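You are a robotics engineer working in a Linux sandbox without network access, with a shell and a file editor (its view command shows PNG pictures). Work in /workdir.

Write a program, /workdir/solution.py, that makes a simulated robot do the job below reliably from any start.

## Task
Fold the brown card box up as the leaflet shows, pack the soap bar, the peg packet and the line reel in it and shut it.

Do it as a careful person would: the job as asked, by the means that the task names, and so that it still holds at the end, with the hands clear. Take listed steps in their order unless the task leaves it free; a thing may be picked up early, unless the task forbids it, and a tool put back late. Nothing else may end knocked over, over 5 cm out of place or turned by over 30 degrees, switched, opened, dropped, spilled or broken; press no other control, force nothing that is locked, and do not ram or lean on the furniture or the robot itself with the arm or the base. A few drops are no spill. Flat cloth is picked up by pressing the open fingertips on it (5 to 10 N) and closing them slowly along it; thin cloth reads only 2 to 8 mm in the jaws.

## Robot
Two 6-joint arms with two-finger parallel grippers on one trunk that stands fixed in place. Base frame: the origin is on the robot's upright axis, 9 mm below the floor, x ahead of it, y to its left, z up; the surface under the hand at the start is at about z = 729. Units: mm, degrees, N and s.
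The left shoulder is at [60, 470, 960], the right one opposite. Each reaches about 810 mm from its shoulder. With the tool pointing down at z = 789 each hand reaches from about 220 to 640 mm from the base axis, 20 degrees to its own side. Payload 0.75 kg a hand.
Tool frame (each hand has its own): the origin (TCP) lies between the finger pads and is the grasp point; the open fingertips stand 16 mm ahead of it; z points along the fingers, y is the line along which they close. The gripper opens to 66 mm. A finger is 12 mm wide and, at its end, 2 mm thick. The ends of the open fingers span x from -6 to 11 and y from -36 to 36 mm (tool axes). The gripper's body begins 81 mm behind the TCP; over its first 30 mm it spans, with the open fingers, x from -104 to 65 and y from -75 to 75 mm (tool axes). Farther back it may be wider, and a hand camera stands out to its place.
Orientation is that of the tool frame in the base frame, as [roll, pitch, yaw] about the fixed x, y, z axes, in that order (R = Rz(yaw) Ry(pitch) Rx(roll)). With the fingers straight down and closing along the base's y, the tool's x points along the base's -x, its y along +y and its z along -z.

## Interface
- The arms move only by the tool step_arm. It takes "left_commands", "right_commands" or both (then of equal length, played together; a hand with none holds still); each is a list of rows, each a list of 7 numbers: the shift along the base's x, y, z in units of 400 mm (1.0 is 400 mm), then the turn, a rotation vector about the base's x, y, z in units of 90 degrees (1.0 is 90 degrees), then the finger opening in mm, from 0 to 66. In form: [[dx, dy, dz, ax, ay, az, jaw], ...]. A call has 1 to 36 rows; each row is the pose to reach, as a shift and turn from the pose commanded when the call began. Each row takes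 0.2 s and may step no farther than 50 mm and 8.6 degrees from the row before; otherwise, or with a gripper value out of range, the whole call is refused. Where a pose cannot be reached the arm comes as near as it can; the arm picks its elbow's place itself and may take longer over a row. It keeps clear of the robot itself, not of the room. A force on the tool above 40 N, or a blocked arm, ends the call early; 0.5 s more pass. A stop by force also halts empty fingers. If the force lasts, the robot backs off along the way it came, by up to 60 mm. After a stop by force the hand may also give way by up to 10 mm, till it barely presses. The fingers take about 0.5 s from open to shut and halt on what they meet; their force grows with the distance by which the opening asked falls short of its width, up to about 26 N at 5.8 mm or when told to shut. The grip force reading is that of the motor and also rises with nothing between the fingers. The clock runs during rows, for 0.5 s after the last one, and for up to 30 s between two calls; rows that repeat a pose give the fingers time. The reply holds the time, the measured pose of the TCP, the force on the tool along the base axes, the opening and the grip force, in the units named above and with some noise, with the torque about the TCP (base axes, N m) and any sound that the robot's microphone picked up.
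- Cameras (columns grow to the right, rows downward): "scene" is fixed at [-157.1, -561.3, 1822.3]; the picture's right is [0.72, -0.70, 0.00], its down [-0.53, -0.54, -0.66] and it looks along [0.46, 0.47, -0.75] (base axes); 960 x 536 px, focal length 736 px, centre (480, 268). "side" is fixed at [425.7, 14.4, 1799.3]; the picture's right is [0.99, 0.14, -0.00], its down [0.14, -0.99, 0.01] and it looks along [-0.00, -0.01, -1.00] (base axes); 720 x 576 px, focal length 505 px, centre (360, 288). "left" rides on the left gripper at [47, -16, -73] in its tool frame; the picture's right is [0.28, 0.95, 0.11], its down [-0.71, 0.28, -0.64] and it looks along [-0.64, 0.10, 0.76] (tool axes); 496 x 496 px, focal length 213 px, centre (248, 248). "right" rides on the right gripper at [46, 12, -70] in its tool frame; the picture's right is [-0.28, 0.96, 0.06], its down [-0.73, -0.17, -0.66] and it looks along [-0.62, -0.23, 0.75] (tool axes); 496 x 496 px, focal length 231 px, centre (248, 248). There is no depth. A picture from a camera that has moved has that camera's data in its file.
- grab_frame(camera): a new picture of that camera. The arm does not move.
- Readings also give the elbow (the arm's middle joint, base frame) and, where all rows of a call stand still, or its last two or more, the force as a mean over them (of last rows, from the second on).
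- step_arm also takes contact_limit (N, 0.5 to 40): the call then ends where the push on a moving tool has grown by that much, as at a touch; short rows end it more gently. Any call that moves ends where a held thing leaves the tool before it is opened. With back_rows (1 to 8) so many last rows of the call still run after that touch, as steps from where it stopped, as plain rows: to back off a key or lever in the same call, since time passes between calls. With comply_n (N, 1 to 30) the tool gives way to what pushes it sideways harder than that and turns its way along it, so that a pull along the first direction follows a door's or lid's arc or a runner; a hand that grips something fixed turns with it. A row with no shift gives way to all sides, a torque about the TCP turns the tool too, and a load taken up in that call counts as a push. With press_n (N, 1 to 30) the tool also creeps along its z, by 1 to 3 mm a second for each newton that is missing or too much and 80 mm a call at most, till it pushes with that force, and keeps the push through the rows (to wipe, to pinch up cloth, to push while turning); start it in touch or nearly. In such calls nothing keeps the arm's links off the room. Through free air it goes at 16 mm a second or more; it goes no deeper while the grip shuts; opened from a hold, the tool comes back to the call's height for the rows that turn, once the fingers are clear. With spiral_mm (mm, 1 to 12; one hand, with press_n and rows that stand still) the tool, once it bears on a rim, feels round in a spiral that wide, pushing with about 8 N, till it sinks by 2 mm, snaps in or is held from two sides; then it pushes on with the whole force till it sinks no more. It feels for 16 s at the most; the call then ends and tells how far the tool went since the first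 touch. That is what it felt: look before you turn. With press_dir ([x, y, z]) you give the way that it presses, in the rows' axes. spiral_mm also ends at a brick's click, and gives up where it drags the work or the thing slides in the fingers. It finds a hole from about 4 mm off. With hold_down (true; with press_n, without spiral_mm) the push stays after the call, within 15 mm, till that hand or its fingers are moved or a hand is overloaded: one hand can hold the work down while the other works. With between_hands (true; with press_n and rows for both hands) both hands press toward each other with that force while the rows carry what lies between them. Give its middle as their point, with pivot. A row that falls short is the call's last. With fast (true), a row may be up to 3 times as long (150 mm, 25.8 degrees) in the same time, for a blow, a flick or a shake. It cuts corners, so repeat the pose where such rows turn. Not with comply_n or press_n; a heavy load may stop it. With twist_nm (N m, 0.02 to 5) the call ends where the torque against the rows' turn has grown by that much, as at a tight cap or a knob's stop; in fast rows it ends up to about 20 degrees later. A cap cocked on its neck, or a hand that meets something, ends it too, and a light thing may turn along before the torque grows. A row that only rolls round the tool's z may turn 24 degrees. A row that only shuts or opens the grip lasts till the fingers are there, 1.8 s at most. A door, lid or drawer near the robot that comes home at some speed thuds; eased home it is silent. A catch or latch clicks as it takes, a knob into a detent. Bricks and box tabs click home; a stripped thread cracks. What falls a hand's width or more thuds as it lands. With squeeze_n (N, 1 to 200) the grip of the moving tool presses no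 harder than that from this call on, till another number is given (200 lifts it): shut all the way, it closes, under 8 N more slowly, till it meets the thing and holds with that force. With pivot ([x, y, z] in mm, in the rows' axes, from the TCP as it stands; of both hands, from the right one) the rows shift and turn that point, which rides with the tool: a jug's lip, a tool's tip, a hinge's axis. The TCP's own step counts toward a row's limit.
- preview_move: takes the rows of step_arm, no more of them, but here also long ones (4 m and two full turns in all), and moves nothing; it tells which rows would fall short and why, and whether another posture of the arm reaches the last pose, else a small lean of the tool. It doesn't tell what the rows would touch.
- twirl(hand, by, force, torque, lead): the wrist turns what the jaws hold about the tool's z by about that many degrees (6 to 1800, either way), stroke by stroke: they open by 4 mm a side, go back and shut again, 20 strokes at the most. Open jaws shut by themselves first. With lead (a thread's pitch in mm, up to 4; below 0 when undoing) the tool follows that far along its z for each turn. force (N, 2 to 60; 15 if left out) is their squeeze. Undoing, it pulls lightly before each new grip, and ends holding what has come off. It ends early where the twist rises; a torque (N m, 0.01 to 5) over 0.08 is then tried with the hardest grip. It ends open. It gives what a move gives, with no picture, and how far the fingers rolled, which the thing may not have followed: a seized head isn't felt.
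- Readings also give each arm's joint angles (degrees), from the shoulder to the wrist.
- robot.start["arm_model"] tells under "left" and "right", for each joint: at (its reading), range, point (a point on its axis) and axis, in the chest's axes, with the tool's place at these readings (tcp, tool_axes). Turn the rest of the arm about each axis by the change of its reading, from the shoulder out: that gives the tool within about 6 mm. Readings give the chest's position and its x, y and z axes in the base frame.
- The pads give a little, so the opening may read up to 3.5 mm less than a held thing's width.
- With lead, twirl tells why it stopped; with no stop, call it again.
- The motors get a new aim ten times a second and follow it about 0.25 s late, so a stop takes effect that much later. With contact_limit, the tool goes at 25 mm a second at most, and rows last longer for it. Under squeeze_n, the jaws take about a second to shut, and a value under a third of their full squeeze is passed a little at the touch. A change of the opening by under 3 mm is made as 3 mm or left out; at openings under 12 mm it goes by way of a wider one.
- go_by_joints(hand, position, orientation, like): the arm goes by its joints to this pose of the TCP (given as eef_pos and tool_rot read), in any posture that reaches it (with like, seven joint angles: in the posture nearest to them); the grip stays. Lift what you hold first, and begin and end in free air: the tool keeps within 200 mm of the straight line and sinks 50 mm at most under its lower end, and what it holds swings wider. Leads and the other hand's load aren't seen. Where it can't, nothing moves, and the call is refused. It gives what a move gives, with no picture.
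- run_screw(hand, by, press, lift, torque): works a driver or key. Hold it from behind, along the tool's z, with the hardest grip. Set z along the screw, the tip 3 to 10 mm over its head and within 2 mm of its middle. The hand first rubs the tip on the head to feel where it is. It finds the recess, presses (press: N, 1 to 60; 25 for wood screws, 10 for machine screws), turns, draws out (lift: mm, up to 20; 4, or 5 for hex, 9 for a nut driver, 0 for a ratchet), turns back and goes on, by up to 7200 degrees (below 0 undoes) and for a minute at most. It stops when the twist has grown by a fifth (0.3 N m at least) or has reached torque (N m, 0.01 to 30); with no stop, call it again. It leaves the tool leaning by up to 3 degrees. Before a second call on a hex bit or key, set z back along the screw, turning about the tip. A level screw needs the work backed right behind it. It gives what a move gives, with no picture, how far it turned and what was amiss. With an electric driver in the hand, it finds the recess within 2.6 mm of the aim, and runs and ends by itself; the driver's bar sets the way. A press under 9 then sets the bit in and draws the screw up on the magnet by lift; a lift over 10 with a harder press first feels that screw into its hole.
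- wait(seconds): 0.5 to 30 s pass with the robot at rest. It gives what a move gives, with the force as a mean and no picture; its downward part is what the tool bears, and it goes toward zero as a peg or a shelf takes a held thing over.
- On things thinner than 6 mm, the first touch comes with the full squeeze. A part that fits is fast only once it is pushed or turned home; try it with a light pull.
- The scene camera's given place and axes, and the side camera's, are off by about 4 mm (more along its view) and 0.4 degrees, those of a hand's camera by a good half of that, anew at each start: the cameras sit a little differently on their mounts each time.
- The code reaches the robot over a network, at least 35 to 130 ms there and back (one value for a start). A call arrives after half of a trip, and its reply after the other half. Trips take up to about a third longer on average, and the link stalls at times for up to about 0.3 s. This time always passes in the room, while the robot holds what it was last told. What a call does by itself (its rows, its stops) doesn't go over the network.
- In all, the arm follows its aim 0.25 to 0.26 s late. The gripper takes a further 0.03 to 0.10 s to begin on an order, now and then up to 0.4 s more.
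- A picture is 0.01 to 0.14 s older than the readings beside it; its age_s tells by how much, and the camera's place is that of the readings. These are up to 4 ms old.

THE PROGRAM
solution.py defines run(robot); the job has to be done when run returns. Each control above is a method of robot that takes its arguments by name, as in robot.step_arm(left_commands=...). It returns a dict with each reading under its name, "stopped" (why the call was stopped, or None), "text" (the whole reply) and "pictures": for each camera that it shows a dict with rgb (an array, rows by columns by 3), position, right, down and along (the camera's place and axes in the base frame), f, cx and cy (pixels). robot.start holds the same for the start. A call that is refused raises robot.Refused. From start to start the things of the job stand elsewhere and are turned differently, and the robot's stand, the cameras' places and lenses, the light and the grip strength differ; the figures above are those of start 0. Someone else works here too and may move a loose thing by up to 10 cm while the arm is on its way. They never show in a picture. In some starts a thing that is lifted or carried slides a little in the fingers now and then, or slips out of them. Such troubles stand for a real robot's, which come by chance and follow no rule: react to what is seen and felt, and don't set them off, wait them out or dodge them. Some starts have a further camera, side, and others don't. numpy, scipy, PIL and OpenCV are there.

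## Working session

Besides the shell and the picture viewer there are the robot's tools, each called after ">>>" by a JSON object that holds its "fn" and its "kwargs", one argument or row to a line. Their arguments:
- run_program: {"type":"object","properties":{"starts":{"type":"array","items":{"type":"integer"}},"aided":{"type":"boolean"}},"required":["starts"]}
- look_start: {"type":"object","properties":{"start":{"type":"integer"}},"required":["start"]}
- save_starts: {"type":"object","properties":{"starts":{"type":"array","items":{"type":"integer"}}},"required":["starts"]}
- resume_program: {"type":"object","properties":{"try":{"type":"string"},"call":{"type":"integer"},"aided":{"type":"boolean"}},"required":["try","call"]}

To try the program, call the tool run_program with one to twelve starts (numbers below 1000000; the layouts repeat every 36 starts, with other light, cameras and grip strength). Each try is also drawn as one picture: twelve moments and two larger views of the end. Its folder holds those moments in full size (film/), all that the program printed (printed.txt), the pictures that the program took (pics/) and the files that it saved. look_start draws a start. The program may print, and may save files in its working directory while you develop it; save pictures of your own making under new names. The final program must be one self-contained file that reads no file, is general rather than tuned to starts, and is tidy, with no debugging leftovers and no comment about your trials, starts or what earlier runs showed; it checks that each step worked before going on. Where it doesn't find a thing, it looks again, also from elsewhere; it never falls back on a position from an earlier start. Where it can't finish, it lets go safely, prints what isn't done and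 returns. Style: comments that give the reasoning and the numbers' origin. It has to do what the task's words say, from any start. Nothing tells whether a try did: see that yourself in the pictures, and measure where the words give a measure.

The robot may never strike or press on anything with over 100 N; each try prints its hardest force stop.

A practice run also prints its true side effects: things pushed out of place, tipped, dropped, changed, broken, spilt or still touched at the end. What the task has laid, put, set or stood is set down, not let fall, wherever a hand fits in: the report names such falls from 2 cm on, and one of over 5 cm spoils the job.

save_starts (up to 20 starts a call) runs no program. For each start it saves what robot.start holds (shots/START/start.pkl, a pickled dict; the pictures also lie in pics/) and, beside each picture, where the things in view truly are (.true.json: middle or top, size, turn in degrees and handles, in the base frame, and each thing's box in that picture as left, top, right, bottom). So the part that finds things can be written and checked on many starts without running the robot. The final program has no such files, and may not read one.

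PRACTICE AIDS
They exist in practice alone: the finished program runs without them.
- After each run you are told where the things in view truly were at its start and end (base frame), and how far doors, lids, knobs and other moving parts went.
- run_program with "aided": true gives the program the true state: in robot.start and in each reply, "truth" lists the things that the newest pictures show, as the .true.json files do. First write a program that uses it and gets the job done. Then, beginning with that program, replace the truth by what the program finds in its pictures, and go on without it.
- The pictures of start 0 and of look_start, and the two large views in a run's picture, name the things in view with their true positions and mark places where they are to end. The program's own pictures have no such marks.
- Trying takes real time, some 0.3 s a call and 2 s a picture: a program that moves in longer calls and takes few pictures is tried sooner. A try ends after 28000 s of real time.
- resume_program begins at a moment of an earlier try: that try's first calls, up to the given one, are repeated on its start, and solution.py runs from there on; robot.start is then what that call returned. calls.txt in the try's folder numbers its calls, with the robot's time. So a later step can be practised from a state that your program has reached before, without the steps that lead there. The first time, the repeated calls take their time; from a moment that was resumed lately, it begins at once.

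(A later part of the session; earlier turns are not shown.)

```bash
cd /workdir && cat src/a_base.py src/b_arm.py
```

```text
import re

import cv2
import numpy as np
from scipy import ndimage
from scipy.spatial.transform import Rotation

HANDS = ("left", "right")
X, Y, Z = np.eye(3)


class Failed(Exception):
    """A step could not be done; the text says which."""


# ---------------------------------------------------------------- poses

def unit(v):
    v = np.asarray(v, float)
    return v / np.linalg.norm(v, axis=-1, keepdims=True)


def rot(v):
    """Rotation matrix of a rotation vector (radians)."""
    a = float(np.sqrt(v[0] ** 2 + v[1] ** 2 + v[2] ** 2))
    if a < 1e-12:
        return np.eye(3)
    x, y, z = v[0] / a, v[1] / a, v[2] / a
    k = np.array([[0, -z, y], [z, 0, -x], [-y, x, 0]])
    return np.eye(3) + np.sin(a) * k + (1 - np.cos(a)) * k @ k


def turn(axis, degrees):
    return rot(np.asarray(axis, float) * np.radians(degrees))


def rotvec(r):
    v = 0.5 * np.array([r[2, 1] - r[1, 2], r[0, 2] - r[2, 0], r[1, 0] - r[0, 1]])
    sin, cos = np.sqrt(v @ v), (r[0, 0] + r[1, 1] + r[2, 2] - 1) / 2
    if cos < -0.99:
        return Rotation.from_matrix(r[:3, :3]).as_rotvec()
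    return v * (np.arctan2(sin, cos) / sin if sin > 1e-12 else 1)


def pose(p=(0, 0, 0), r=None):
    t = np.eye(4)
    t[:3, 3] = p
    if r is not None:
        t[:3, :3] = r
    return t


def inverse(t):
    return pose(-t[:3, :3].T @ t[:3, 3], t[:3, :3].T)


def apply(t, points):
    return np.asarray(points, float) @ t[:3, :3].T + t[:3, 3]


def about(point, axis, degrees):
    """The motion that turns things about a line."""
    r = turn(axis, degrees)
    return pose(point - r @ point, r)


def gap(a, b):
    """Shift and rotation vector that lead from pose a to pose b."""
    return b[:3, 3] - a[:3, 3], rotvec(b[:3, :3] @ a[:3, :3].T)


def blend(a, b, f):
    shift, spin = gap(a, b)
    return pose(a[:3, 3] + f * shift, rot(f * spin) @ a[:3, :3])


def heading(v):
    return np.degrees(np.arctan2(v[1], v[0]))


def wrap(degrees, period=360):
    return (degrees + period / 2) % period - period / 2


# ---------------------------------------------------------------- arms

TIP = np.array([3.5, 0, 16])
JOINTS = [0, 1, 3, 4, 5, 6]     # the third of the seven readings is a dummy
BAND = np.array([0.15, 0.65, 0.33, 0.15, 0.17, 0.2])
STICK = np.array([0.08, 0.25, 0.2, 0.3, 0.3, 0.3])
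SAG = np.array([0.16, 0.16, 0.1, 0.47, 0.56, 1.16])


class Arm:
    def __init__(self, start, hand):
        self.hand = hand
        model = start["arm_model"][hand]
        chest = pose(start["chest position"], np.array(start["chest axes"]).T)
        self.at = np.array(model["at"])[JOINTS]
        self.limits = np.array(model["range"])[JOINTS].T + [[3], [-3]]
        self.points = apply(chest, np.array(model["point"])[JOINTS])
        self.axes = unit(np.array(model["axis"])[JOINTS] @ chest[:3, :3].T)
        u, _, v = np.linalg.svd(np.array(model["tool_axes"]).T)
        self.tool = chest @ pose(model["tcp"], u @ v)
        self.shoulder = self.points[1]
        self.error = np.zeros(6)
        self.jaw = 66.0
        self.push, self.load = np.zeros(3), np.zeros(3)
        self.read(start)
        self.lead = 0.18 * SAG * self.loads(self.q)
        self.command = self.order(self.q, self.lead)
        self.aim = self.q.copy()

    def chain(self, q):
        t, axes, points = np.eye(4), [], []
        for axis, point, angle in zip(self.axes, self.points, q - self.at):
            t = t @ about(point, axis, angle)
            axes.append(t[:3, :3] @ axis)
            points.append(t[:3, :3] @ point + t[:3, 3])
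        return t @ self.tool, np.array(axes), np.array(points)

    def solve(self, goal, q):
        q = np.array(q, float)
        for _ in range(40):
            t, axes, points = self.chain(q)
            shift, spin = gap(t, goal)
            miss = np.r_[shift, 200 * spin]
            if miss @ miss < 1e-3:
                break
            jac = np.c_[np.cross(axes, t[:3, 3] - points), 200 * axes].T
            step = np.degrees(np.linalg.solve(jac.T @ jac + 25 * np.eye(6), jac.T @ miss))
            q = np.clip(q + step * min(1, 20 / abs(step).max()), *self.limits)
        return q, np.sqrt(miss @ miss)

    def read(self, reply):
        h = self.hand
        self.reading = pose(reply[h + "_eef_pos"], Rotation.from_euler("xyz", reply[h + "_tool_rot"], degrees=True).as_matrix())
        self.q = np.array(reply[h + "_joint angles"])[JOINTS]
        t, axes, points = self.chain(self.q)
        shift, spin = gap(t, self.reading)
        jac = np.c_[np.cross(axes, t[:3, 3] - points), 60 * axes].T
        self.q += np.degrees(np.linalg.solve(jac.T @ jac + 3600 * np.eye(6), jac.T @ np.r_[shift, 60 * spin]))
        self.opening, self.grip = reply[h + "_finger_gap"], reply[h + "_grasp_force"]
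        self.force = np.array(reply.get(h + "_mean force", reply[h + "_force"]))

    def loads(self, q):
        """Gravity's moment about each joint, in N m, for rough link weights."""
        t, axes, points = self.chain(q)
        out = np.zeros(6)
        for place, newtons, joints in ((points[2], 8, 2), (points[4], 5, 3), (apply(t, [-10, 0, -110]), 8, 6)):
            arm = place - points[:joints]
            out[:joints] += newtons * (arm[:, 0] * axes[:joints, 1] - arm[:, 1] * axes[:joints, 0]) / 1000
        return out

    def true(self, q=None):
        q = self.q if q is None else q
        return self.chain(q + self.error)[0]

    def joints_for(self, goal, q):
        real, miss = self.solve(goal, q + self.error)
        return real - self.error, miss

    def posture(self, goal):
        """Joint angles for a pose, with the wrist bent downward."""
        waist = self.axes[0, 2] * heading(goal[:3, 3] - 180 * goal[:3, 2] - self.shoulder)
        q = np.array([waist, 30, 90, 0, 55, 0.0])
        q[5] = np.clip(np.degrees(gap(self.chain(q)[0], goal)[1] @ self.chain(q)[1][5]), -165, 165)
        return self.joints_for(goal, q)

    def strain(self, goals, floor):
        """How awkward a run of poses is: near the joints' limits, a straight wrist or the deck."""
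        q, _ = self.posture(goals[0][0])
        worst = 0
        for goal, _ in goals:
            q, miss = self.joints_for(goal, q)
            hull = apply(self.chain(q)[0], HULL)
            room = min(np.maximum(hull[:, 0] - DECK_X, hull[:, 2] - DECK_Z).min(), apply(goal, HULL)[:, 2].min() - floor - 10)
            margin = np.minimum(q - self.limits[0], self.limits[1] - q).min()
            worst = max(worst, 100 * (miss > 1) + max(0, 12 - margin) + max(0, 30 - abs(q[4])) + 5 * max(0, 5 - room))
        return worst

    def order(self, q, lead):
        t, axes, points = self.chain(q)
        levers = np.cross(axes, apply(t, TIP) - points) / 1000
        lead = np.where(lead * (levers @ self.push) < -0.2, 0, lead)
        return self.chain(q + lead + SAG * (1.45 * levers @ (self.push + self.load) - self.loads(q)))[0]

    def insist(self, most):
        """Add to the push most of the force that the fingertip's lag tells of; tell the lag."""
        t, axes, points = self.chain(self.q)
        levers = np.cross(axes, apply(t, TIP) - points)
        give = levers.T @ (np.radians(1.45 * SAG)[:, None] * levers) / 1000
        lag = apply(self.chain(self.aim)[0], TIP) - apply(t, TIP)
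        self.load = self.load + 0.7 * np.linalg.solve(give + 0.2 * np.eye(3), lag)
        self.load *= min(1, most / (np.linalg.norm(self.load) + 1e-9))
        self.aim = self.q.copy()
        return np.linalg.norm(lag)

    def band(self, q):
        band = BAND.copy()
        band[1] += 0.07 * abs(self.loads(q)[1])
        return band


class Hands:
    def __init__(self, robot):
        self.robot = robot
        self.arms = {h: Arm(robot.start, h) for h in HANDS}
        self.left, self.right = self.arms["left"], self.arms["right"]
        self.reply, self.clicks = robot.start, 0

    def route(self, arm, goals, pace):
        """Joint angles and jaw openings, row by row, through a list of (pose, opening)."""
        q, jaw, rows = arm.aim, arm.jaw, []
        here = arm.true(q)
        for goal in goals:
            goal, opening = goal if isinstance(goal, tuple) else (goal, jaw)
            shift, spin = gap(here, goal)
            n = int(max(1, np.ceil(np.linalg.norm(shift) / pace - 0.05), np.ceil(np.degrees(np.linalg.norm(spin)) / min(7, 1.5 + pace / 3))))
            for i in range(1, n + 1):
                q, miss = arm.joints_for(blend(here, goal, i / n), q)
                if miss > 3 and i == n:
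                    raise Failed(f"the {arm.hand} arm does not reach {goal[:3, 3].round()} {q.round()}")
                rows.append((q, jaw + (opening - jaw) * i / n))
            here, jaw = goal, opening
        return rows

    def move(self, pace=30, free=HANDS, rest=1, options=None, **goals):
        routes = {h: self.route(self.arms[h], g if isinstance(g, list) else [g], pace) for h, g in goals.items()}
        return self.play(routes, free, rest, options)

    def travel(self, hand, goal, height):
        """Rise to a height, swing over by the joints and come down on the goal."""
        arm = self.arms[hand]
        here, (there, jaw) = arm.true(arm.aim), goal
        height = max(height, min(there[2, 3], here[2, 3] + 80))
        over = [pose(max(0, height - t[2, 3]) * Z) @ t for t in (here, there)]
        rows = self.route(arm, over[:1], 35)
        end, miss = arm.posture(there)
        if miss > 3:
            raise Failed(f"the {hand} arm does not reach {there[:3, 3].round()}")
        down = [end]
        steps = int((over[1][2, 3] - there[2, 3]) / 30) + 1
        for i in range(steps):
            down.append(arm.joints_for(blend(there, over[1], (i + 1) / steps), down[-1])[0])
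        first, last = rows[-1][0], down.pop()
        n = int(max(abs(last - first).max() / 7.5, np.linalg.norm(gap(*over)[0]) / 40)) + 1
        rows += [(first + (last - first) * (i + 1) / n, jaw) for i in range(n)] + [(q, jaw) for q in down[::-1]]
        return self.play({hand: rows})

    def play(self, routes, free=HANDS, rest=1, options=None):
        n = max(len(r) for r in routes.values())
        state = {h: (self.arms[h].aim, self.arms[h].lead, self.arms[h].jaw) for h in routes}
        plan = {h: [] for h in routes}
        for i in range(n):
            new, pause = {}, False
            for h, route in routes.items():
                arm = self.arms[h]
                q0, lead0, _ = state[h]
                q, jaw = route[min(i, len(route) - 1)]
                band = arm.band(q)
                lead = np.clip(lead0 + 20 * (q - q0), -band, band)
                pause |= abs(lead - lead0)[1] > 1.0 and not arm.push.any()
                new[h] = (q, lead, jaw)
            for h in routes:
                q, lead, jaw = new[h]
                if pause:
                    plan[h].append((self.arms[h].order(state[h][0], lead), state[h][2]))
                plan[h].append((self.arms[h].order(q, lead), jaw))
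            state = new
        still = {h: (arm.command, arm.jaw) for h, arm in self.arms.items() if arm.push.any() or arm.load.any()}
        steps = [{**still, **dict(zip(plan, step))} for step in zip(*plan.values())]
        steps += steps[-1:] * rest
        for _ in range(20):
            done = self.send(steps, options or {})
            slipped = "left the tool" in (self.reply["stopped"] or "")
            ramp = [{h: (blend(self.arms[h].command, t, f), jaw) for h, (t, jaw) in steps[done - 1].items()} for f in (0.25, 0.5, 0.75, 1)]
            steps = ramp * slipped + steps[done:]
            if not steps or self.reply["stopped"] and not slipped:
                break
        for h, arm in self.arms.items():
            arm.read(self.reply)
            if h in routes:
                arm.aim, arm.lead = state[h][:2]
                if self.reply["stopped"]:
                    arm.aim, arm.lead = arm.q.copy(), np.zeros(6)
                elif h in free:
                    band = arm.band(arm.q) + STICK
                    arm.lead = np.clip(arm.aim + arm.lead - arm.q, -band, band)
                    arm.aim = arm.q.copy()
                    arm.command = arm.order(arm.aim, arm.lead)
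        return self.reply["stopped"]


    def send(self, steps, options):
        """Play as many of the steps as one call holds; tell how many are done."""
        last = {h: self.arms[h].command for h in steps[0]}
        rows = []
        for i, step in enumerate(steps):
            gaps = [gap(last[h], t) for h, (t, _) in step.items()]
            parts = int(max(max(np.linalg.norm(s) / 49, np.degrees(np.linalg.norm(w)) / 8.4) for s, w in gaps)) + 1
            if rows and (len(rows) + parts > 36 or any(np.linalg.norm(gap(self.arms[h].command, t)[1]) > 2.8 for h, (t, _) in step.items())):
                break
            rows += [(i, {h: (blend(last[h], t, (k + 1) / parts), jaw) for h, (t, jaw) in step.items()}) for k in range(parts)]
            last = {h: t for h, (t, _) in step.items()}
        call = dict(options)
        for h in last:
            arm = self.arms[h]
            call[h + "_commands"] = [[*map(float, np.concatenate(gap(arm.command, row[h][0])) / np.repeat([400, np.pi / 2], 3)), float(row[h][1])] for _, row in rows]
            arm.command, arm.jaw = rows[-1][1][h]
        self.reply = self.robot.step_arm(**call)
        self.clicks += self.reply["text"].count("click")
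        if "short" in self.reply["text"] or self.reply["stopped"]:
            log("   MOVE", self.reply["t"], (self.reply["stopped"] or "")[11:75], re.findall(r"\(row.*short.*", self.reply["text"])[:1], len(rows), *[self.arms[h].command[:3, 3].round() for h in last])
        if not self.reply["stopped"]:
            return rows[-1][0] + 1
        number = re.search(r"row (\d+)", self.reply["stopped"])
        done, row = rows[min(len(rows), int(number[1])) - 1 if number else -1]
        for h, arm in self.arms.items():
            arm.read(self.reply)
            arm.command, arm.jaw = arm.reading, row[h][1] if h in row else arm.jaw
            try:
                self.robot.go_by_joints(hand=h, position=self.reply[h + "_eef_pos"], orientation=self.reply[h + "_tool_rot"], like=self.reply[h + "_joint angles"])
            except self.robot.Refused as why:
                log("   MOVE refused", h, why)
        return done + 1
```

```bash
cd /workdir && cat src/e_fold.py && sed -n 1,330p src/f_job.py
```

```text
# ---------------------------------------------------------------- hand poses at a crease

DECK_X, DECK_Z = 186, 842
BLOCKS = np.array([[[-15, 15], [-75, 75], [-100, -75]], [[-115, -35], [-30, 30], [-145, -93]], [[30, 67], [-25, 25], [-97, -73]], [[-35, 35], [-35, 35], [-170, -100]]], float)
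HULL = np.array([[x, y, z] for xs, ys, zs in BLOCKS for x in xs for y in ys for z in zs])


def polar(r, degrees, off=0.0):
    """A point r along a flap that stands at this angle and off to its outer side: (outward, up) from the crease."""
    a = np.radians(degrees)
    return np.array([r * np.cos(a) + off * np.sin(a), r * np.sin(a) - off * np.cos(a)])


class Plane:
    """Hand poses in an upright plane."""

    def __init__(self, origin, out, flip=1, tilt=0.0, up=Z):
        self.frame = pose(origin, np.array([np.cross(out, up), out, up]).T)
        self.rest = turn(Y, tilt) @ np.diag([-flip, flip, -1.0])
        self.flip = flip
        self.corner = 3.7 - 4.7 * np.clip(self.rest[2, 0] * 20, -1, 1)

    def hand(self, point, lean, opening, tip=0, jaw=None):
        """The outer (1) or inner (-1) fingertip, or their middle, at a point; the hand leans inward."""
        r = turn(X, lean) @ self.rest
        t = self.frame @ pose([0, *point] - r @ [self.corner, tip * self.flip * opening / 2, 16], r)
        return t, float(np.clip(opening if jaw is None else jaw, 0, 66))

    def pinned(self, inset, lean, opening, jaw=None, up=0):
        """The inner fingertip on the card; as the hand leans, the tip rolls onto its 2 mm thick back."""
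        return self.hand([-inset, 1 + up + 2.5 * np.sin(np.radians(max(0, lean)))], lean, opening, -1, jaw)


def erecting(c, wall, away=0):
    """The outer fingertip against the front wall, the inner one over the inner wall."""
    return c.hand(polar(np.interp(wall, [72, 88], [47, 39]), wall, CARD / 2) + [away, 0], -40, 66, 1)


def rolling(c):
    """The outer fingertip keeps the front wall upright while the inner one turns the inner wall down."""
    goals = []
    for slope, r, lean in ((160, 32, -34), (175, 32, -26), (188, 34, -19), (200, 37, -13), (212, 41, -8), (224, 44, -4), (236, 46, -1), (246, 48, 1)):
        inner = polar(r, slope, CARD / 2) + [-6, 50.5]
        goals.append(c.hand(inner, lean, (1.5 - inner[0]) / np.cos(np.radians(lean)), -1))
    return goals


def Crease(box, angles, name, along=0.0, tilt=0.0, flip=1):
    """The plane across a crease."""
    parent, point, axis, _ = CUT[name]
    t = box @ frames(angles)[parent]
    return Plane(apply(t, np.array([*point, 0]) + along * abs(axis)), t[:3, :3] @ np.cross(Z, axis), flip, tilt, t[:3, 2])


def lifted(goal, by):
    return pose(by * Z) @ goal[0], goal[1]


# ---------------------------------------------------------------- the job

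TILTS = (0, -10, 10, -18, 18, -25, 25)
WORK = (410, 335)
DOWN = np.diag([-1.0, 1, -1])


class Folder:
    def __init__(self, robot):
        self.robot = robot
        self.hands = Hands(robot)
        self.eyes = Eyes(robot, self.hands.arms)
        self.arm = self.hands.left
        self.box, self.angles = None, {}

    def upright(self, point, roll=0):
        """The hand pointing down at a point, rolled from the arm's own heading."""
        return pose(point, turn(Z, heading(point - self.arm.shoulder) + roll) @ DOWN)

    def park(self, arm):
        self.arm = arm
        self.hands.travel(arm.hand, (self.upright(arm.shoulder + [270, 0, 0]), 66), 940)
        self.arm = self.hands.left

    def vantage(self, roll, rng):
        """A leaning pose of the hand, with about this roll, from which its camera sees much of the blank."""
        rim = self.rim()
        for _ in range(600):
            at = apply(self.box, rng.uniform([-200, -330, 60], [150, 200, 150]))
            lean = turn(Y, rng.uniform(-40, 35)) @ turn(X, rng.uniform(-35, 35))
            goal = pose(at, turn(Z, heading(at - self.arm.shoulder)) @ lean @ turn(Z, roll) @ DOWN)
            hull = apply(goal, HULL)
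            if self.eyes.shows(self.arm.hand, goal, rim).sum() > 140 and 210 < hull[:, 0].min() and hull[:, 0].max() < 545 and self.arm.strain([(goal, 66)], self.box[2, 3] + 40) < 3:
                return goal, 66

    def survey(self):
        """Find the blank, and learn the errors of both arms and all cameras from pictures of it."""
        eyes, rng = self.eyes, np.random.default_rng(0)
        views = list(eyes.first.values())
        self.box, clear = search(views, 721, {})
        for arm, other, rolls in ((self.hands.right, self.hands.left, np.linspace(-130, 130, 8)), (self.hands.left, self.hands.right, np.linspace(130, -130, 10))):
            self.park(other)
            self.arm = arm
            views += [eyes.view(camera) for camera in eyes.fixed]
            for roll in rolls:
                self.box, trust = eyes.calibrate(views, self.box)
                goal = self.vantage(roll, rng)
                if goal:
                    self.hands.travel(arm.hand, goal, self.box[2, 3] + 140)
                    views.append(eyes.view(arm.hand))
        self.box, trust = eyes.calibrate(views, self.box, True)
        for view in views:
            view.place = eyes.place(view)
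        self.room, self.inland = chart(views, self.box)
        self.dump("survey", views)
        self.note(round(clear, 1), len(views), np.sort(trust)[:4], np.sort([v.support for v in views])[:3], self.hands.left.error, self.hands.right.error)

    def overlook(self, name):
        """Hold the open hand over a crease, a little outside it, so that the camera sees the flap move sideways."""
        parent, point, axis, _ = CUT[name]
        at = apply(self.box @ frames(self.angles)[parent], [*point, 0] + 60 * (name != "base") * np.cross(Z, axis))
        at = np.array([np.clip(at[0], 250, 520), at[1], self.box[2, 3] + 150])
        out = (at - self.arm.shoulder) * [1, 1, 0]
        beyond = max(0, np.linalg.norm(out) - 530)
        roll = 0 if beyond > 20 else wrap(heading(self.arm.true()[:3, 1]) - 90 - heading(out))
        self.hands.travel(self.arm.hand, (self.upright(at - beyond * unit(out), np.clip(roll, -160, 160)), 66), 0)

    def look(self, *worked):
        for _ in range(3):
            self.overlook(worked[0] if worked else "base")
            before = self.box
            self.see([self.eyes.view(camera) for camera in [self.arm.hand] + self.eyes.fixed], worked)
            if self.support > 0.5 and self.amiss(before) < 45:
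                return
        raise Failed("the box is not to be seen")

    def see(self, views, worked):
        found = [track(views, self.box, self.angles, worked)]
        if found[0][2] < 0.58:
            box = search(views, self.box[2, 3], self.angles, branch(worked))[0]
            found.append(track(views, box, self.angles, worked))
        self.box, self.angles, self.support = max(found, key=lambda state: state[2])

    def angle(self, name):
        return self.angles.get(name, 0)

    def raised(self, name):
        return self.angle(name) + (0.88 * self.angle("inner") if name == "top" else 0)

    def move(self, goals, pace=10, touching=False, rest=1, **options):
        options.setdefault('squeeze_n', 200)
        return self.hands.move(pace, () if touching else HANDS, rest, options, **{self.arm.hand: goals})

    def rim(self):
        t = panel_poses(self.box, self.angles)[EDGE_PANEL]
        return np.einsum("nij,nj->ni", t[:, :3, :3], EDGE_PLACE) + t[:, :3, 3]

    def travel(self, goal):
        shift, spin = gap(self.arm.true(), goal[0])
        near = np.linalg.norm(shift[:2]) < 25 and np.linalg.norm(spin) < 0.6
        return self.hands.travel(self.arm.hand, goal, 0 if near else self.rim()[:, 2].max() + 45)

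    def strain(self, goals):
        rim = self.rim()
        p = np.concatenate([apply(inverse(goal), rim) for goal, _ in goals])[:, None]
        room = np.maximum(BLOCKS[..., 0] - p, p - BLOCKS[..., 1]).max(2).min()
        if self.arm.hand == "left":
            hull = np.concatenate([apply(goal, HULL) for goal, _ in goals])
            foot = hull - (hull[:, 2:] - self.box[2, 3]) * 0.3 * X
            room = min(room, self.room[cells(foot[foot[:, 1] > 150])].min(initial=50) / 3)
        return self.arm.strain(goals, self.box[2, 3]) + 3 * max(0, 5 - room)

    def tips(self, c):
        """Inner and outer fingertip in the plane across a crease: (outward, up)."""
        return apply(inverse(c.frame) @ self.arm.true(), [[c.corner, s * c.flip * self.arm.opening / 2, 16] for s in (-1, 1)])[:, 1:]

    def crease(self, name, path, along=0.0, tilts=TILTS):
        """The way to hold the hand at a crease that makes path(crease) easiest for the arm."""
        best = None
        for tilt in tilts:
            for flip in (1, -1):
                c = Crease(self.box, self.angles, name, along, tilt, flip)
                goals = path(c)
                cost = self.strain(goals) + abs(tilt) / 5 + abs(self.arm.posture(goals[0][0])[0] - self.arm.q).max() / 200
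                if best is None or cost < best[0]:
                    best = cost, c, tilt, flip
        if best[0] < 12 or tilts is TILTS:
            self.note("crease", name, round(best[0], 1), best[2:])
        best[1].cost = best[0]
        return best[1]

    def amiss(self, target, box=None):
        """How far the blank's ends lie from where they should."""
        ends = [[0, -150, 0], [0, 250, 0]]
        return np.linalg.norm(apply(target, ends) - apply(self.box if box is None else box, ends), axis=1).max()

    def drag(self, target, within=16):
        """Slide the blank under a fingertip; it trails like a sledge, so the place of the finger steers it."""
        def outcome(point):
            step, yaw = (apply(target, point) - apply(self.box, point)) / 10, heading(self.box[:3, 0])
            for _ in range(10):
                lever = turn(Z, yaw) @ (point - [0, 55, 0])
                yaw += np.degrees(np.cross(lever, step)[2] / (lever @ lever + 150 ** 2))
            return pose(apply(target, point), turn(Z, yaw)) @ pose(-point)

        def stroke(point):
            down = self.upright(apply(self.box, point))
            return [(down, 0), (outcome(point) @ inverse(self.box) @ down, 0)]

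        for _ in range(6):
            if self.amiss(target) < within:
                return
            points = [np.array([u, v, 17.0]) for u in (-60, 0, 60) for v in (-60, 0, 55, 115, 190, 270)]
            down, there = stroke(min(points, key=lambda p: self.amiss(target, outcome(p)) + 5 * self.arm.strain(stroke(p), self.box[2, 3])))
            self.travel(lifted(down, 8))
            self.move(down, 4, True)
            self.arm.push = -6 * Z
            self.move([down, there], 15, True)
            self.arm.push = 0 * Z
            self.move(lifted(there, 30), 15)
            self.box = there[0] @ inverse(down[0]) @ self.box
            self.look()

    def settle(self, goal, within=0.8):
        """Repeat a move in free air until the friction's leftover is small."""
        for _ in range(3):
            if np.linalg.norm(apply(self.arm.true(), TIP) - apply(goal[0], TIP)) < within:
                break
            self.move(goal)

    def pin(self, down, aside=0 * Z, force=17):
        self.travel((pose(aside + 5 * Z) @ down[0], down[1]))
        self.settle(lifted(down, 4))
        self.move(down, 4, True, 0)
        self.arm.push = -force * Z
        self.move([down, down], 4, True, 0)

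    def slope(self, c):
        inner, outer = self.tips(c)
        return heading(outer - inner)

    def bite(self, c, inset, span):
        """Take the edge of a flat flap, with the outer fingertip right on the table; tell the hand's lean."""
        card = self.tips(c)[0, 1]
        self.move([c.pinned(inset, -1.5, span)] * 2 + [c.pinned(inset, -5, span, up=2)], 20, True, 0)
        level = np.degrees((self.tips(c)[1, 1] - card) / span)
        lean = level + 0.5
        self.move([c.pinned(inset, lean, span)] * 2, 20, True, 0)
        self.move([c.pinned(inset, lean, span, span - 10)] * 2, 20, True, 0, squeeze_n=8)
        held = self.arm.opening
        for _ in range(8):
            self.note(*np.round([level, lean, self.slope(c), self.arm.opening], 1))
            if self.slope(c) < level - 0.3 or self.arm.opening < held - 1.5:
                break
            lean -= np.clip(self.slope(c) - level, 0.2, 0.6)
            self.move([c.pinned(inset, lean, span, span - 10)], 20, True, 0, squeeze_n=8)
        return lean

    def peel(self, name, width, along=0.0, hold=5):
        """Lift a flap by its edge."""
        begin = max(0, self.raised(name))
        flat = begin < 5
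        edge = polar(width, begin, CARD / 2)
        inset = min(8 if flat else 15, 63.5 - edge[0])
        for top in (48, 42, 36, 28, 20):
            c = self.crease(name, lambda c: [c.pinned(inset, lean, inset + edge[0] - 8) for lean in np.linspace(0, top, 7)], along, (0,) if flat else TILTS)
            if c.cost < 12:
                break
        self.pin(c.pinned(inset, -1.5, min(66, inset + edge[0] + 5 + begin / 4)), 9 * (name == "front") * c.frame[:3, 1])
        span = inset + edge[0] - 1.5
        if flat:
            lean = self.bite(c, inset, span)
        else:
            lean = -2
            self.move([c.pinned(inset, lean, span + 1)], 20, True, 0)
            self.move([c.pinned(inset, lean, span, span - 10)] * 3, 20, True, 0, squeeze_n=8)
        self.feel(c)
        left, high = self.arm.opening + 1 - edge[0], 0 if flat else edge[1] + 1
        course = []
        for rise in np.r_[np.arange(1.5, 24, 1.5), np.arange(24, 90, 4)] if flat else np.arange(3, 90, 4):
            line = polar(width, begin * (not flat) + rise, CARD / 2) + [left, -CARD / 2]
            span = np.sqrt(line @ line - high ** 2)
            lean = heading(line) - heading([span, high])
            if lean < top and (left > 0.5 or not course):
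                course.append((lean, span - 1))
        self.move([c.pinned(inset, *step, course[-1][1] - 8) for step in course], 20, True, 0, squeeze_n=9)
        self.robot.wait(seconds=hold)
        self.feel(c, name)
        back = course[:-8:-1] if self.arm.grip > 2 else course[-1:]
        self.move([c.pinned(inset, *step) for step in back], 20, True, 0, squeeze_n=9)
        self.arm.push = 0 * Z
        lean, span = back[-1]
        aside = -6 if name == "front" else 4
        self.move([c.pinned(inset, lean, span, up=6)] * 3 + [c.pinned(inset, lean, 66, up=6)] * 2 + [c.pinned(4, lean, 66, up=5), c.pinned(4, 0, 66, up=5), c.pinned(aside, 0, 66, up=25)], 15, squeeze_n=9)
        self.look(name)

    def lift(self, name, width, along=0.0):
        for _ in range(7):
            if self.raised(name) > 38:
                return
            self.peel(name, width, along)
        raise Failed("not raised")

    def fold(self, name, width, most, enough, along=0.0, hold=8):
        self.lift(name, width, along)
        for _ in range(4):
            if self.raised(name) > enough:
                return
            self.lay(name, width, most, along, hold)

    def lay(self, name, width, most, along=0.0, hold=0):
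        """Pin behind a half raised flap; shut and roll the jaws so that the outer finger lays it over."""
        begin = self.raised(name)
        edge = polar(width, begin, CARD / 2)
        inset = min(60 - max(edge[0], 2), 52)

        def course(top):
            steep = min(most, 90 + top)
            for angle in np.linspace(begin, most, 16):
                lean = top * np.clip((angle - 65) / (steep - 70), 0, 1)
                if angle <= steep:
                    yield angle, lean, (polar(width, angle, CARD / 2) + [inset, -CARD / 2]) @ polar(1, lean)
                else:
                    line = polar(polar(inset, top)[1] * (1.03 - (angle - steep) / 250), angle, CARD / 2) + [inset, -CARD / 2]
                    yield angle, heading(line), np.linalg.norm(line)

        top = min(45, width + 45 - inset)
        while True:
            c = self.crease(name, lambda c: [c.pinned(inset, lean, o) for _, lean, o in list(course(top))[::2]], along)
            if c.cost < 12 or top < 20:
                break
            top -= 6
        steps = list(course(top))
        self.note(np.round([inset, top, *steps[-1]]))
        self.pin(c.pinned(inset, 0, min(66, steps[0][2] + 10)))
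        self.move([c.pinned(inset, lean, o) for _, lean, o in steps], 20, True, 1, squeeze_n=22)
        if hold:
            self.robot.wait(seconds=hold)
        self.feel(c, name)
        back = [step for step in steps[::-2] if step[0] > 0.5 * most]
        self.arm.push = -12 * Z
        self.move([c.pinned(inset, lean, o) for _, lean, o in back] + [c.pinned(inset, back[-1][1], 66)], 20, True, 0)
        self.arm.push = 0 * Z
        self.move([c.hand([-inset, 8], back[-1][1], 66, -1), c.hand([-min(inset, 28), 25], 0, 66, -1)], 15)
        self.look(*[n for n in branch([name]) if n == name or n[0] == "ear"])

    def ear(self, s, e, top=146, tip=5):
        name = ("ear", s, e)
        stands = self.angles["side", s]
        corner = apply(self.box, [s * HALF_U, e * EAR_V, 0])

        def held(way, side, angle, jaw=0, out=0, load=0):
            flip, tilt = way
            r = turn(Z, s * e * tilt) @ np.array([np.cross(flip * Z, -s * X), flip * Z, -s * X]).T
            tipped = about(corner, self.box[:3, 0], e * tip * np.interp(load, [0, 12, 130], [0, 0.6, 1]))
            at = [s * (146 - 22 + out), e * (EAR_V + 30 - tilt / 6), 0]
            return tipped @ self.box @ frames({("side", s): side, name: angle})[name] @ pose(at - r @ TIP, r), jaw

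        def above(way, angle, jaw):
            return lifted((pose(held(way, stands, angle, jaw, 22)[0][:3, 3], held(way, 86, angle, jaw)[0][:3, :3]), jaw), 16)

        now, side = self.angles.get(name, 0), 82
        cost = lambda way: self.strain([above(way, now, 40)] + [held(way, side, a) for a in np.linspace(now, top, 8)]) + abs(way[1]) / 10
        way = min([(flip, tilt) for flip in (1, -1) for tilt in (0, 15, 30)], key=cost)
        self.note(name, way, cost(way))
        self.travel(above(way, now, 40))
        self.move([held(way, stands, now, 40)], 10)
        self.move([held(way, stands, now)] * 3 + [held(way, side, a, load=a - now) for a in np.linspace(now, top, 22)], 20, True)
        self.robot.wait(seconds=6)
        self.feel(None, name)
        rest = 0.6 * top + 2
        self.move([held(way, side, a, load=4 * (a - rest - 8)) for a in np.linspace(top, rest, 10)] + [held(way, 97, rest)] * 2 + [held(way, 97, rest, 20)] * 2 + [lifted(above(way, rest, 20), 12)], 20)
        self.look(name)

    def lack(self, box, rim, keep, foot):
        """By how much the box at a pose would come too near the other things, or miss the table under a point."""
        return max(0, keep - self.room[cells(apply(box, rim))].min()) + max(0, 15 - self.inland[cells(apply(box, [*foot, 0]))])

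    def spot(self, x, y, yaw=0, keep=30, foot=(0, 0)):
        """The clear pose nearest to this one."""
        rim = apply(inverse(self.box), self.rim()[::3])

        def placed(option):
            return pose([x + option[0], y + option[1], self.box[2, 3]], turn(Z, yaw + option[2]))

        best = min(np.mgrid[-10:41:10, -40:161:10, -9:16:3].reshape(3, -1).T, key=lambda option: abs(option) @ [1 / 5, 1 / 12, 1 / 2] + self.lack(placed(option), rim, keep, foot))
        self.note("spot", best + [x, y, yaw], round(self.lack(placed(best), rim, keep, foot), 1))
        return placed(best)

    def beside_tray(self):
```

```bash
cd /workdir && sed -n 330,530p src/f_job.py
```

```text
    def beside_tray(self):
        """The clear pose at which the right arm works best at the front wall."""
        rim = apply(inverse(self.box), self.rim())
        rim = rim[rim[:, 2] < 16]

        def nearest(x, yaw):
            return min((pose([x, y, self.box[2, 3]], turn(Z, yaw)) for y in range(60, 260, 4)), key=lambda box: self.lack(box, rim, 8, (-45, 90)) + box[1, 3] / 20)

        def cost(box):
            ways = [Crease(box, {}, "front", -35, tilt, -1) for tilt in (0, 18)]
            strain = min(self.hands.right.strain([erecting(c, 50)] + rolling(c)[1::3], box[2, 3]) for c in ways)
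            return strain + self.lack(box, rim, 8, (-45, 90)) + abs(heading(box[:3, 0]) - 5) / 10 + abs(box[0, 3] - 345) / 20

        best = min((nearest(x, yaw) for x in range(300, 361, 15) for yaw in range(-5, 36, 5)), key=cost)
        self.note("beside", best[:2, 3], round(heading(best[:3, 0])), round(cost(best)))
        return best

    def sides(self):
        for s in (-1, 1):
            name = ("side", s)
            place = self.spot(390, 230, 12, foot=(-152, 0))
            if s < 0:
                self.drag(place, 20)
            elif self.amiss(place) > 20:
                self.shift(place, [("side", -1)])
            self.lift(name, WALL)
            for most in (135, 154, 158, 162):
                if self.angle(name) < 86.5:
                    self.lay(name, WALL, most, hold=3 if most < 140 else 8)

    def ears(self):
        place = self.spot(400, 320, keep=45)
        for e in (1, -1):
            for s in (1, -1):
                for _ in range(3):
                    if self.angle(("ear", s, e)) < 76:
                        if self.amiss(place) > 30:
                            self.shift(place)
                        self.ear(s, e)
        for s in (-1, 1):
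            self.shift(self.spot(380, 310), [("side", s)], 3)

    def front(self):
        self.fold("top", 56.5, 146, 79)
        for _ in range(6):
            if self.angle("front") < 45:
                self.peel("front", 52.5, hold=8)
        if self.angle("front") < 35:
            raise Failed("the front wall does not rise")
        self.shift(self.beside_tray())
        self.tuck()

    def hold_down(self, point):
        """Press the shut left hand on the card."""
        at = apply(self.box, [*point, 17])
        down = (pose(at, turn(Z, heading(at - self.arm.shoulder)) @ np.diag([-1.0, 1, -1])), 0)
        self.travel(lifted(down, 8))
        self.move(down, 4, True)
        self.arm.push = -12 * Z
        self.move([down, down], 4, True)
        return down

    def tuck(self):
        """Push the front wall upright, roll its inner half over the ears and squeeze the two together."""
        down = self.hold_down((20, 105))
        self.arm = self.hands.right
        self.look("front")
        front, self.hands.clicks = self.angle("front"), 0

        def astride(jaw, up=3, lean=2):
            return c.hand([-6 - (jaw < 40) * jaw / 5, up], lean, 0, 0, jaw)

        def straddle(up):
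            jaw = np.clip(self.arm.opening + 6, 18, 32)
            self.move([astride(jaw, up)] * 2, 5)
            self.settle(astride(jaw, up), 1.5)

        c = min((self.crease("front", lambda c: [erecting(c, front), erecting(c, 88)] + rolling(c)[1::2], along) for along in (0, -20, -40)), key=lambda c: max(c.cost, 5))
        self.travel(lifted(erecting(c, front, 30), 35))
        self.settle(erecting(c, front, 6), 1.5)
        for wall in [*np.linspace(front + 8, 88, 4), 88, 88, 88]:
            self.move(erecting(c, wall), 6, True, 0)
            if self.arm.insist(7) < 1.5 and wall == 88:
                break
        self.feel(c, "front")
        for goal in rolling(c):
            self.move(goal, 4, True, 0)
            self.arm.insist(12)
        self.feel(c, "front")
        self.arm.load = 0 * Z
        for _ in range(6):
            if not 12 < self.arm.opening < 36:
                break
            straddle(3)
            self.move([astride(0, lean=lean) for lean in [2] * 6 + [0, -2, -4, -6] + [-8] * 8], 5, True)
            self.feel(c, "front")
        self.hands.left.push = 0 * Z
        self.hands.move(left=[lifted(down, 30), pose([0, 150, 150]) @ down[0]])
        for _ in range(4):
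            if self.hands.clicks > 1 or self.arm.opening > 20:
                break
            straddle(7)
            for squeeze in (200, 6, 3):
                self.move([astride(0, 8, 0)] * 9, 5, True, squeeze_n=squeeze)
            self.feel(c, "front")
        self.move([(self.arm.true(), 66)] * 3 + [astride(66, 75, 0)])
        if self.hands.clicks:
            self.angles.update({"front": 90, "top": 86, "inner": 93, **{name: 90 for s in (-1, 1) for name in (("side", s), ("ear", s, -1))}})
        self.look(*["front", "inner"] * (not self.hands.clicks))
        self.park(self.arm)

    def shift(self, target, walls=(("side", -1), ("side", 1)), nudge=0):
        """Take the blank by a wall and slide it to a pose."""
        def held(c, a, f=0, jaw=0, r=25):
            t, jaw = c.hand(polar(r, a), a - 90, 0, 0, jaw)
            return blend(self.box, target, f) @ inverse(self.box) @ t, jaw

        def cost(way):
            c = Crease(self.box, self.angles, *way)
            return max(self.strain([held(c, 90)]), self.arm.strain([held(c, 90, f) for f in (0, 0.5, 1)] + [held(c, 90, 1, r=70)], self.box[2, 3])) + abs(way[1]) / 20 + abs(way[2]) / 10

        way = min([(wall, along, tilt, flip) for wall in walls for along in (0, -45) for tilt in (0, -20, 20) for flip in (1, -1)], key=cost)
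        self.note(way, cost(way))
        c, stands = Crease(self.box, self.angles, *way), self.angle(way[0])
        self.travel(held(c, stands, 0, 40, 60))
        self.move([held(c, stands, 0, 40)] + [held(c, stands, f) for f in (0, 0, 0, 0.25, 0.5, 0.75, 1)] + [held(c, 90 + nudge, 1)] * 3
                  + [held(c, 90, 1, 30)] * 2 + [held(c, 90, 1, 30, 70)], 12)
        self.box = target
        self.look()

    def back_wall(self):
        """Tip the whole box over its back crease while the table holds the lid; then slide it to a pose."""
        hinge = apply(self.box, [0, HALF_V, 0])

        def held(way, tipped, jaw=0, back=0):
            s, flip, tilt = way
            c = Crease(self.box, self.angles, ("side", s), 10, tilt, flip)
            t = c.hand([0, 25], 0, 0)[0] @ pose(-back * Z)
            return pose(min(tipped / 5, 3) * Z) @ about(hinge, self.box[:3, 0], -tipped) @ t, jaw

        way = min([(s, flip, s * tilt) for s in (-1, 1) for flip in (1, -1) for tilt in (25, 35, 45)],
                  key=lambda way: self.arm.strain([held(way, a) for a in range(0, 91, 15)], self.box[2, 3]))
        self.note(way, self.arm.strain([held(way, a) for a in range(0, 91, 15)], self.box[2, 3]), held(way, 0)[0][:3, 2])
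        self.travel(held(way, 0, 40, 50))
        self.move([held(way, 0, 40)] + [held(way, 0)] * 3 + [held(way, a) for a in np.linspace(0, 93, 20)], 20, True)
        self.robot.wait(seconds=8)
        self.look("tipped", keep=True)
        self.move([held(way, a) for a in np.linspace(90, 0, 14)] + [held(way, 0, 30)] * 2 + [held(way, 0, 30, 60)], 15)
        self.look("back")

    def shut(self):
        """The left hand pushes the lid over; the right one first stops the box from sliding, then tucks the flap in."""
        left, right = self.hands.left, self.hands.right
        self.arm = right
        stop = lambda c, away=0: c.hand([3 + away, 30 + away], -45, 0)
        horn = lambda c, out, up=60, lean=-25: c.hand([out, up], lean, 0)
        front = self.crease("front", lambda c: [stop(c), horn(c, -18)])
        self.travel(stop(front, 15))
        self.move(stop(front))
        self.arm = left
        begin = self.angle("back")

        def at(c, back, lid=0, along=150, away=0):
            if back + lid < 68:
                return c.hand(polar(220, back, CARD / 2) - polar(18, 68, -2) + [away, 0], -45, 0)
            return c.hand(polar(WALL, back) + polar(along, back + lid, CARD / 2 + 2) + [away, 0], -45 + lid / 4, 0)

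        course = [(a,) for a in np.linspace(begin - 8, 80, 8)] + [(90, 5, 130), (92, 20, 100), (92, 38, 80), (91, 54, 66), (90, 66, 60)]
        c = self.crease("back", lambda c: [at(c, begin - 10, away=40)] + [at(c, *k) for k in course[8::2]])
        self.travel(at(c, begin - 10, away=40))
        self.move([at(c, *k) for k in course], 15, True)
        self.look("over", keep=True)
        self.arm = right
        self.move([horn(front, 25, 45, -35), horn(front, 20)])
        right.push = 2 * self.box[:3, 1]
        left.push = -3 * Z
        for out in (5, -5, -12, -18):
            self.hands.move(6, (), left=at(c, 90, 66, 60), right=horn(front, out))
            self.feel(front)
            self.look("horn", keep=True)
        for lid, lean in ((72, -32), (77, -40), (83, -45)):
            self.hands.move(6, (), left=at(c, 90, lid, 60), right=horn(front, -18, 56, lean))
            self.feel(front)
            self.look("horn", keep=True)
        right.push = 0 * Z
        self.move([horn(front, 10, 70, -45), horn(front, 90, 130, -30)], 20)
        self.arm = left
        self.look("horn", keep=True)
        self.move(at(c, 90, 91, 60), 5, True)
        self.robot.wait(seconds=10)
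        self.look("pressed", keep=True)
        left.push = 0 * Z
        self.move(lifted(at(c, 90, 91, 60), 150))
        self.look("free")
        self.robot.wait(seconds=30)
        self.look("free")
```

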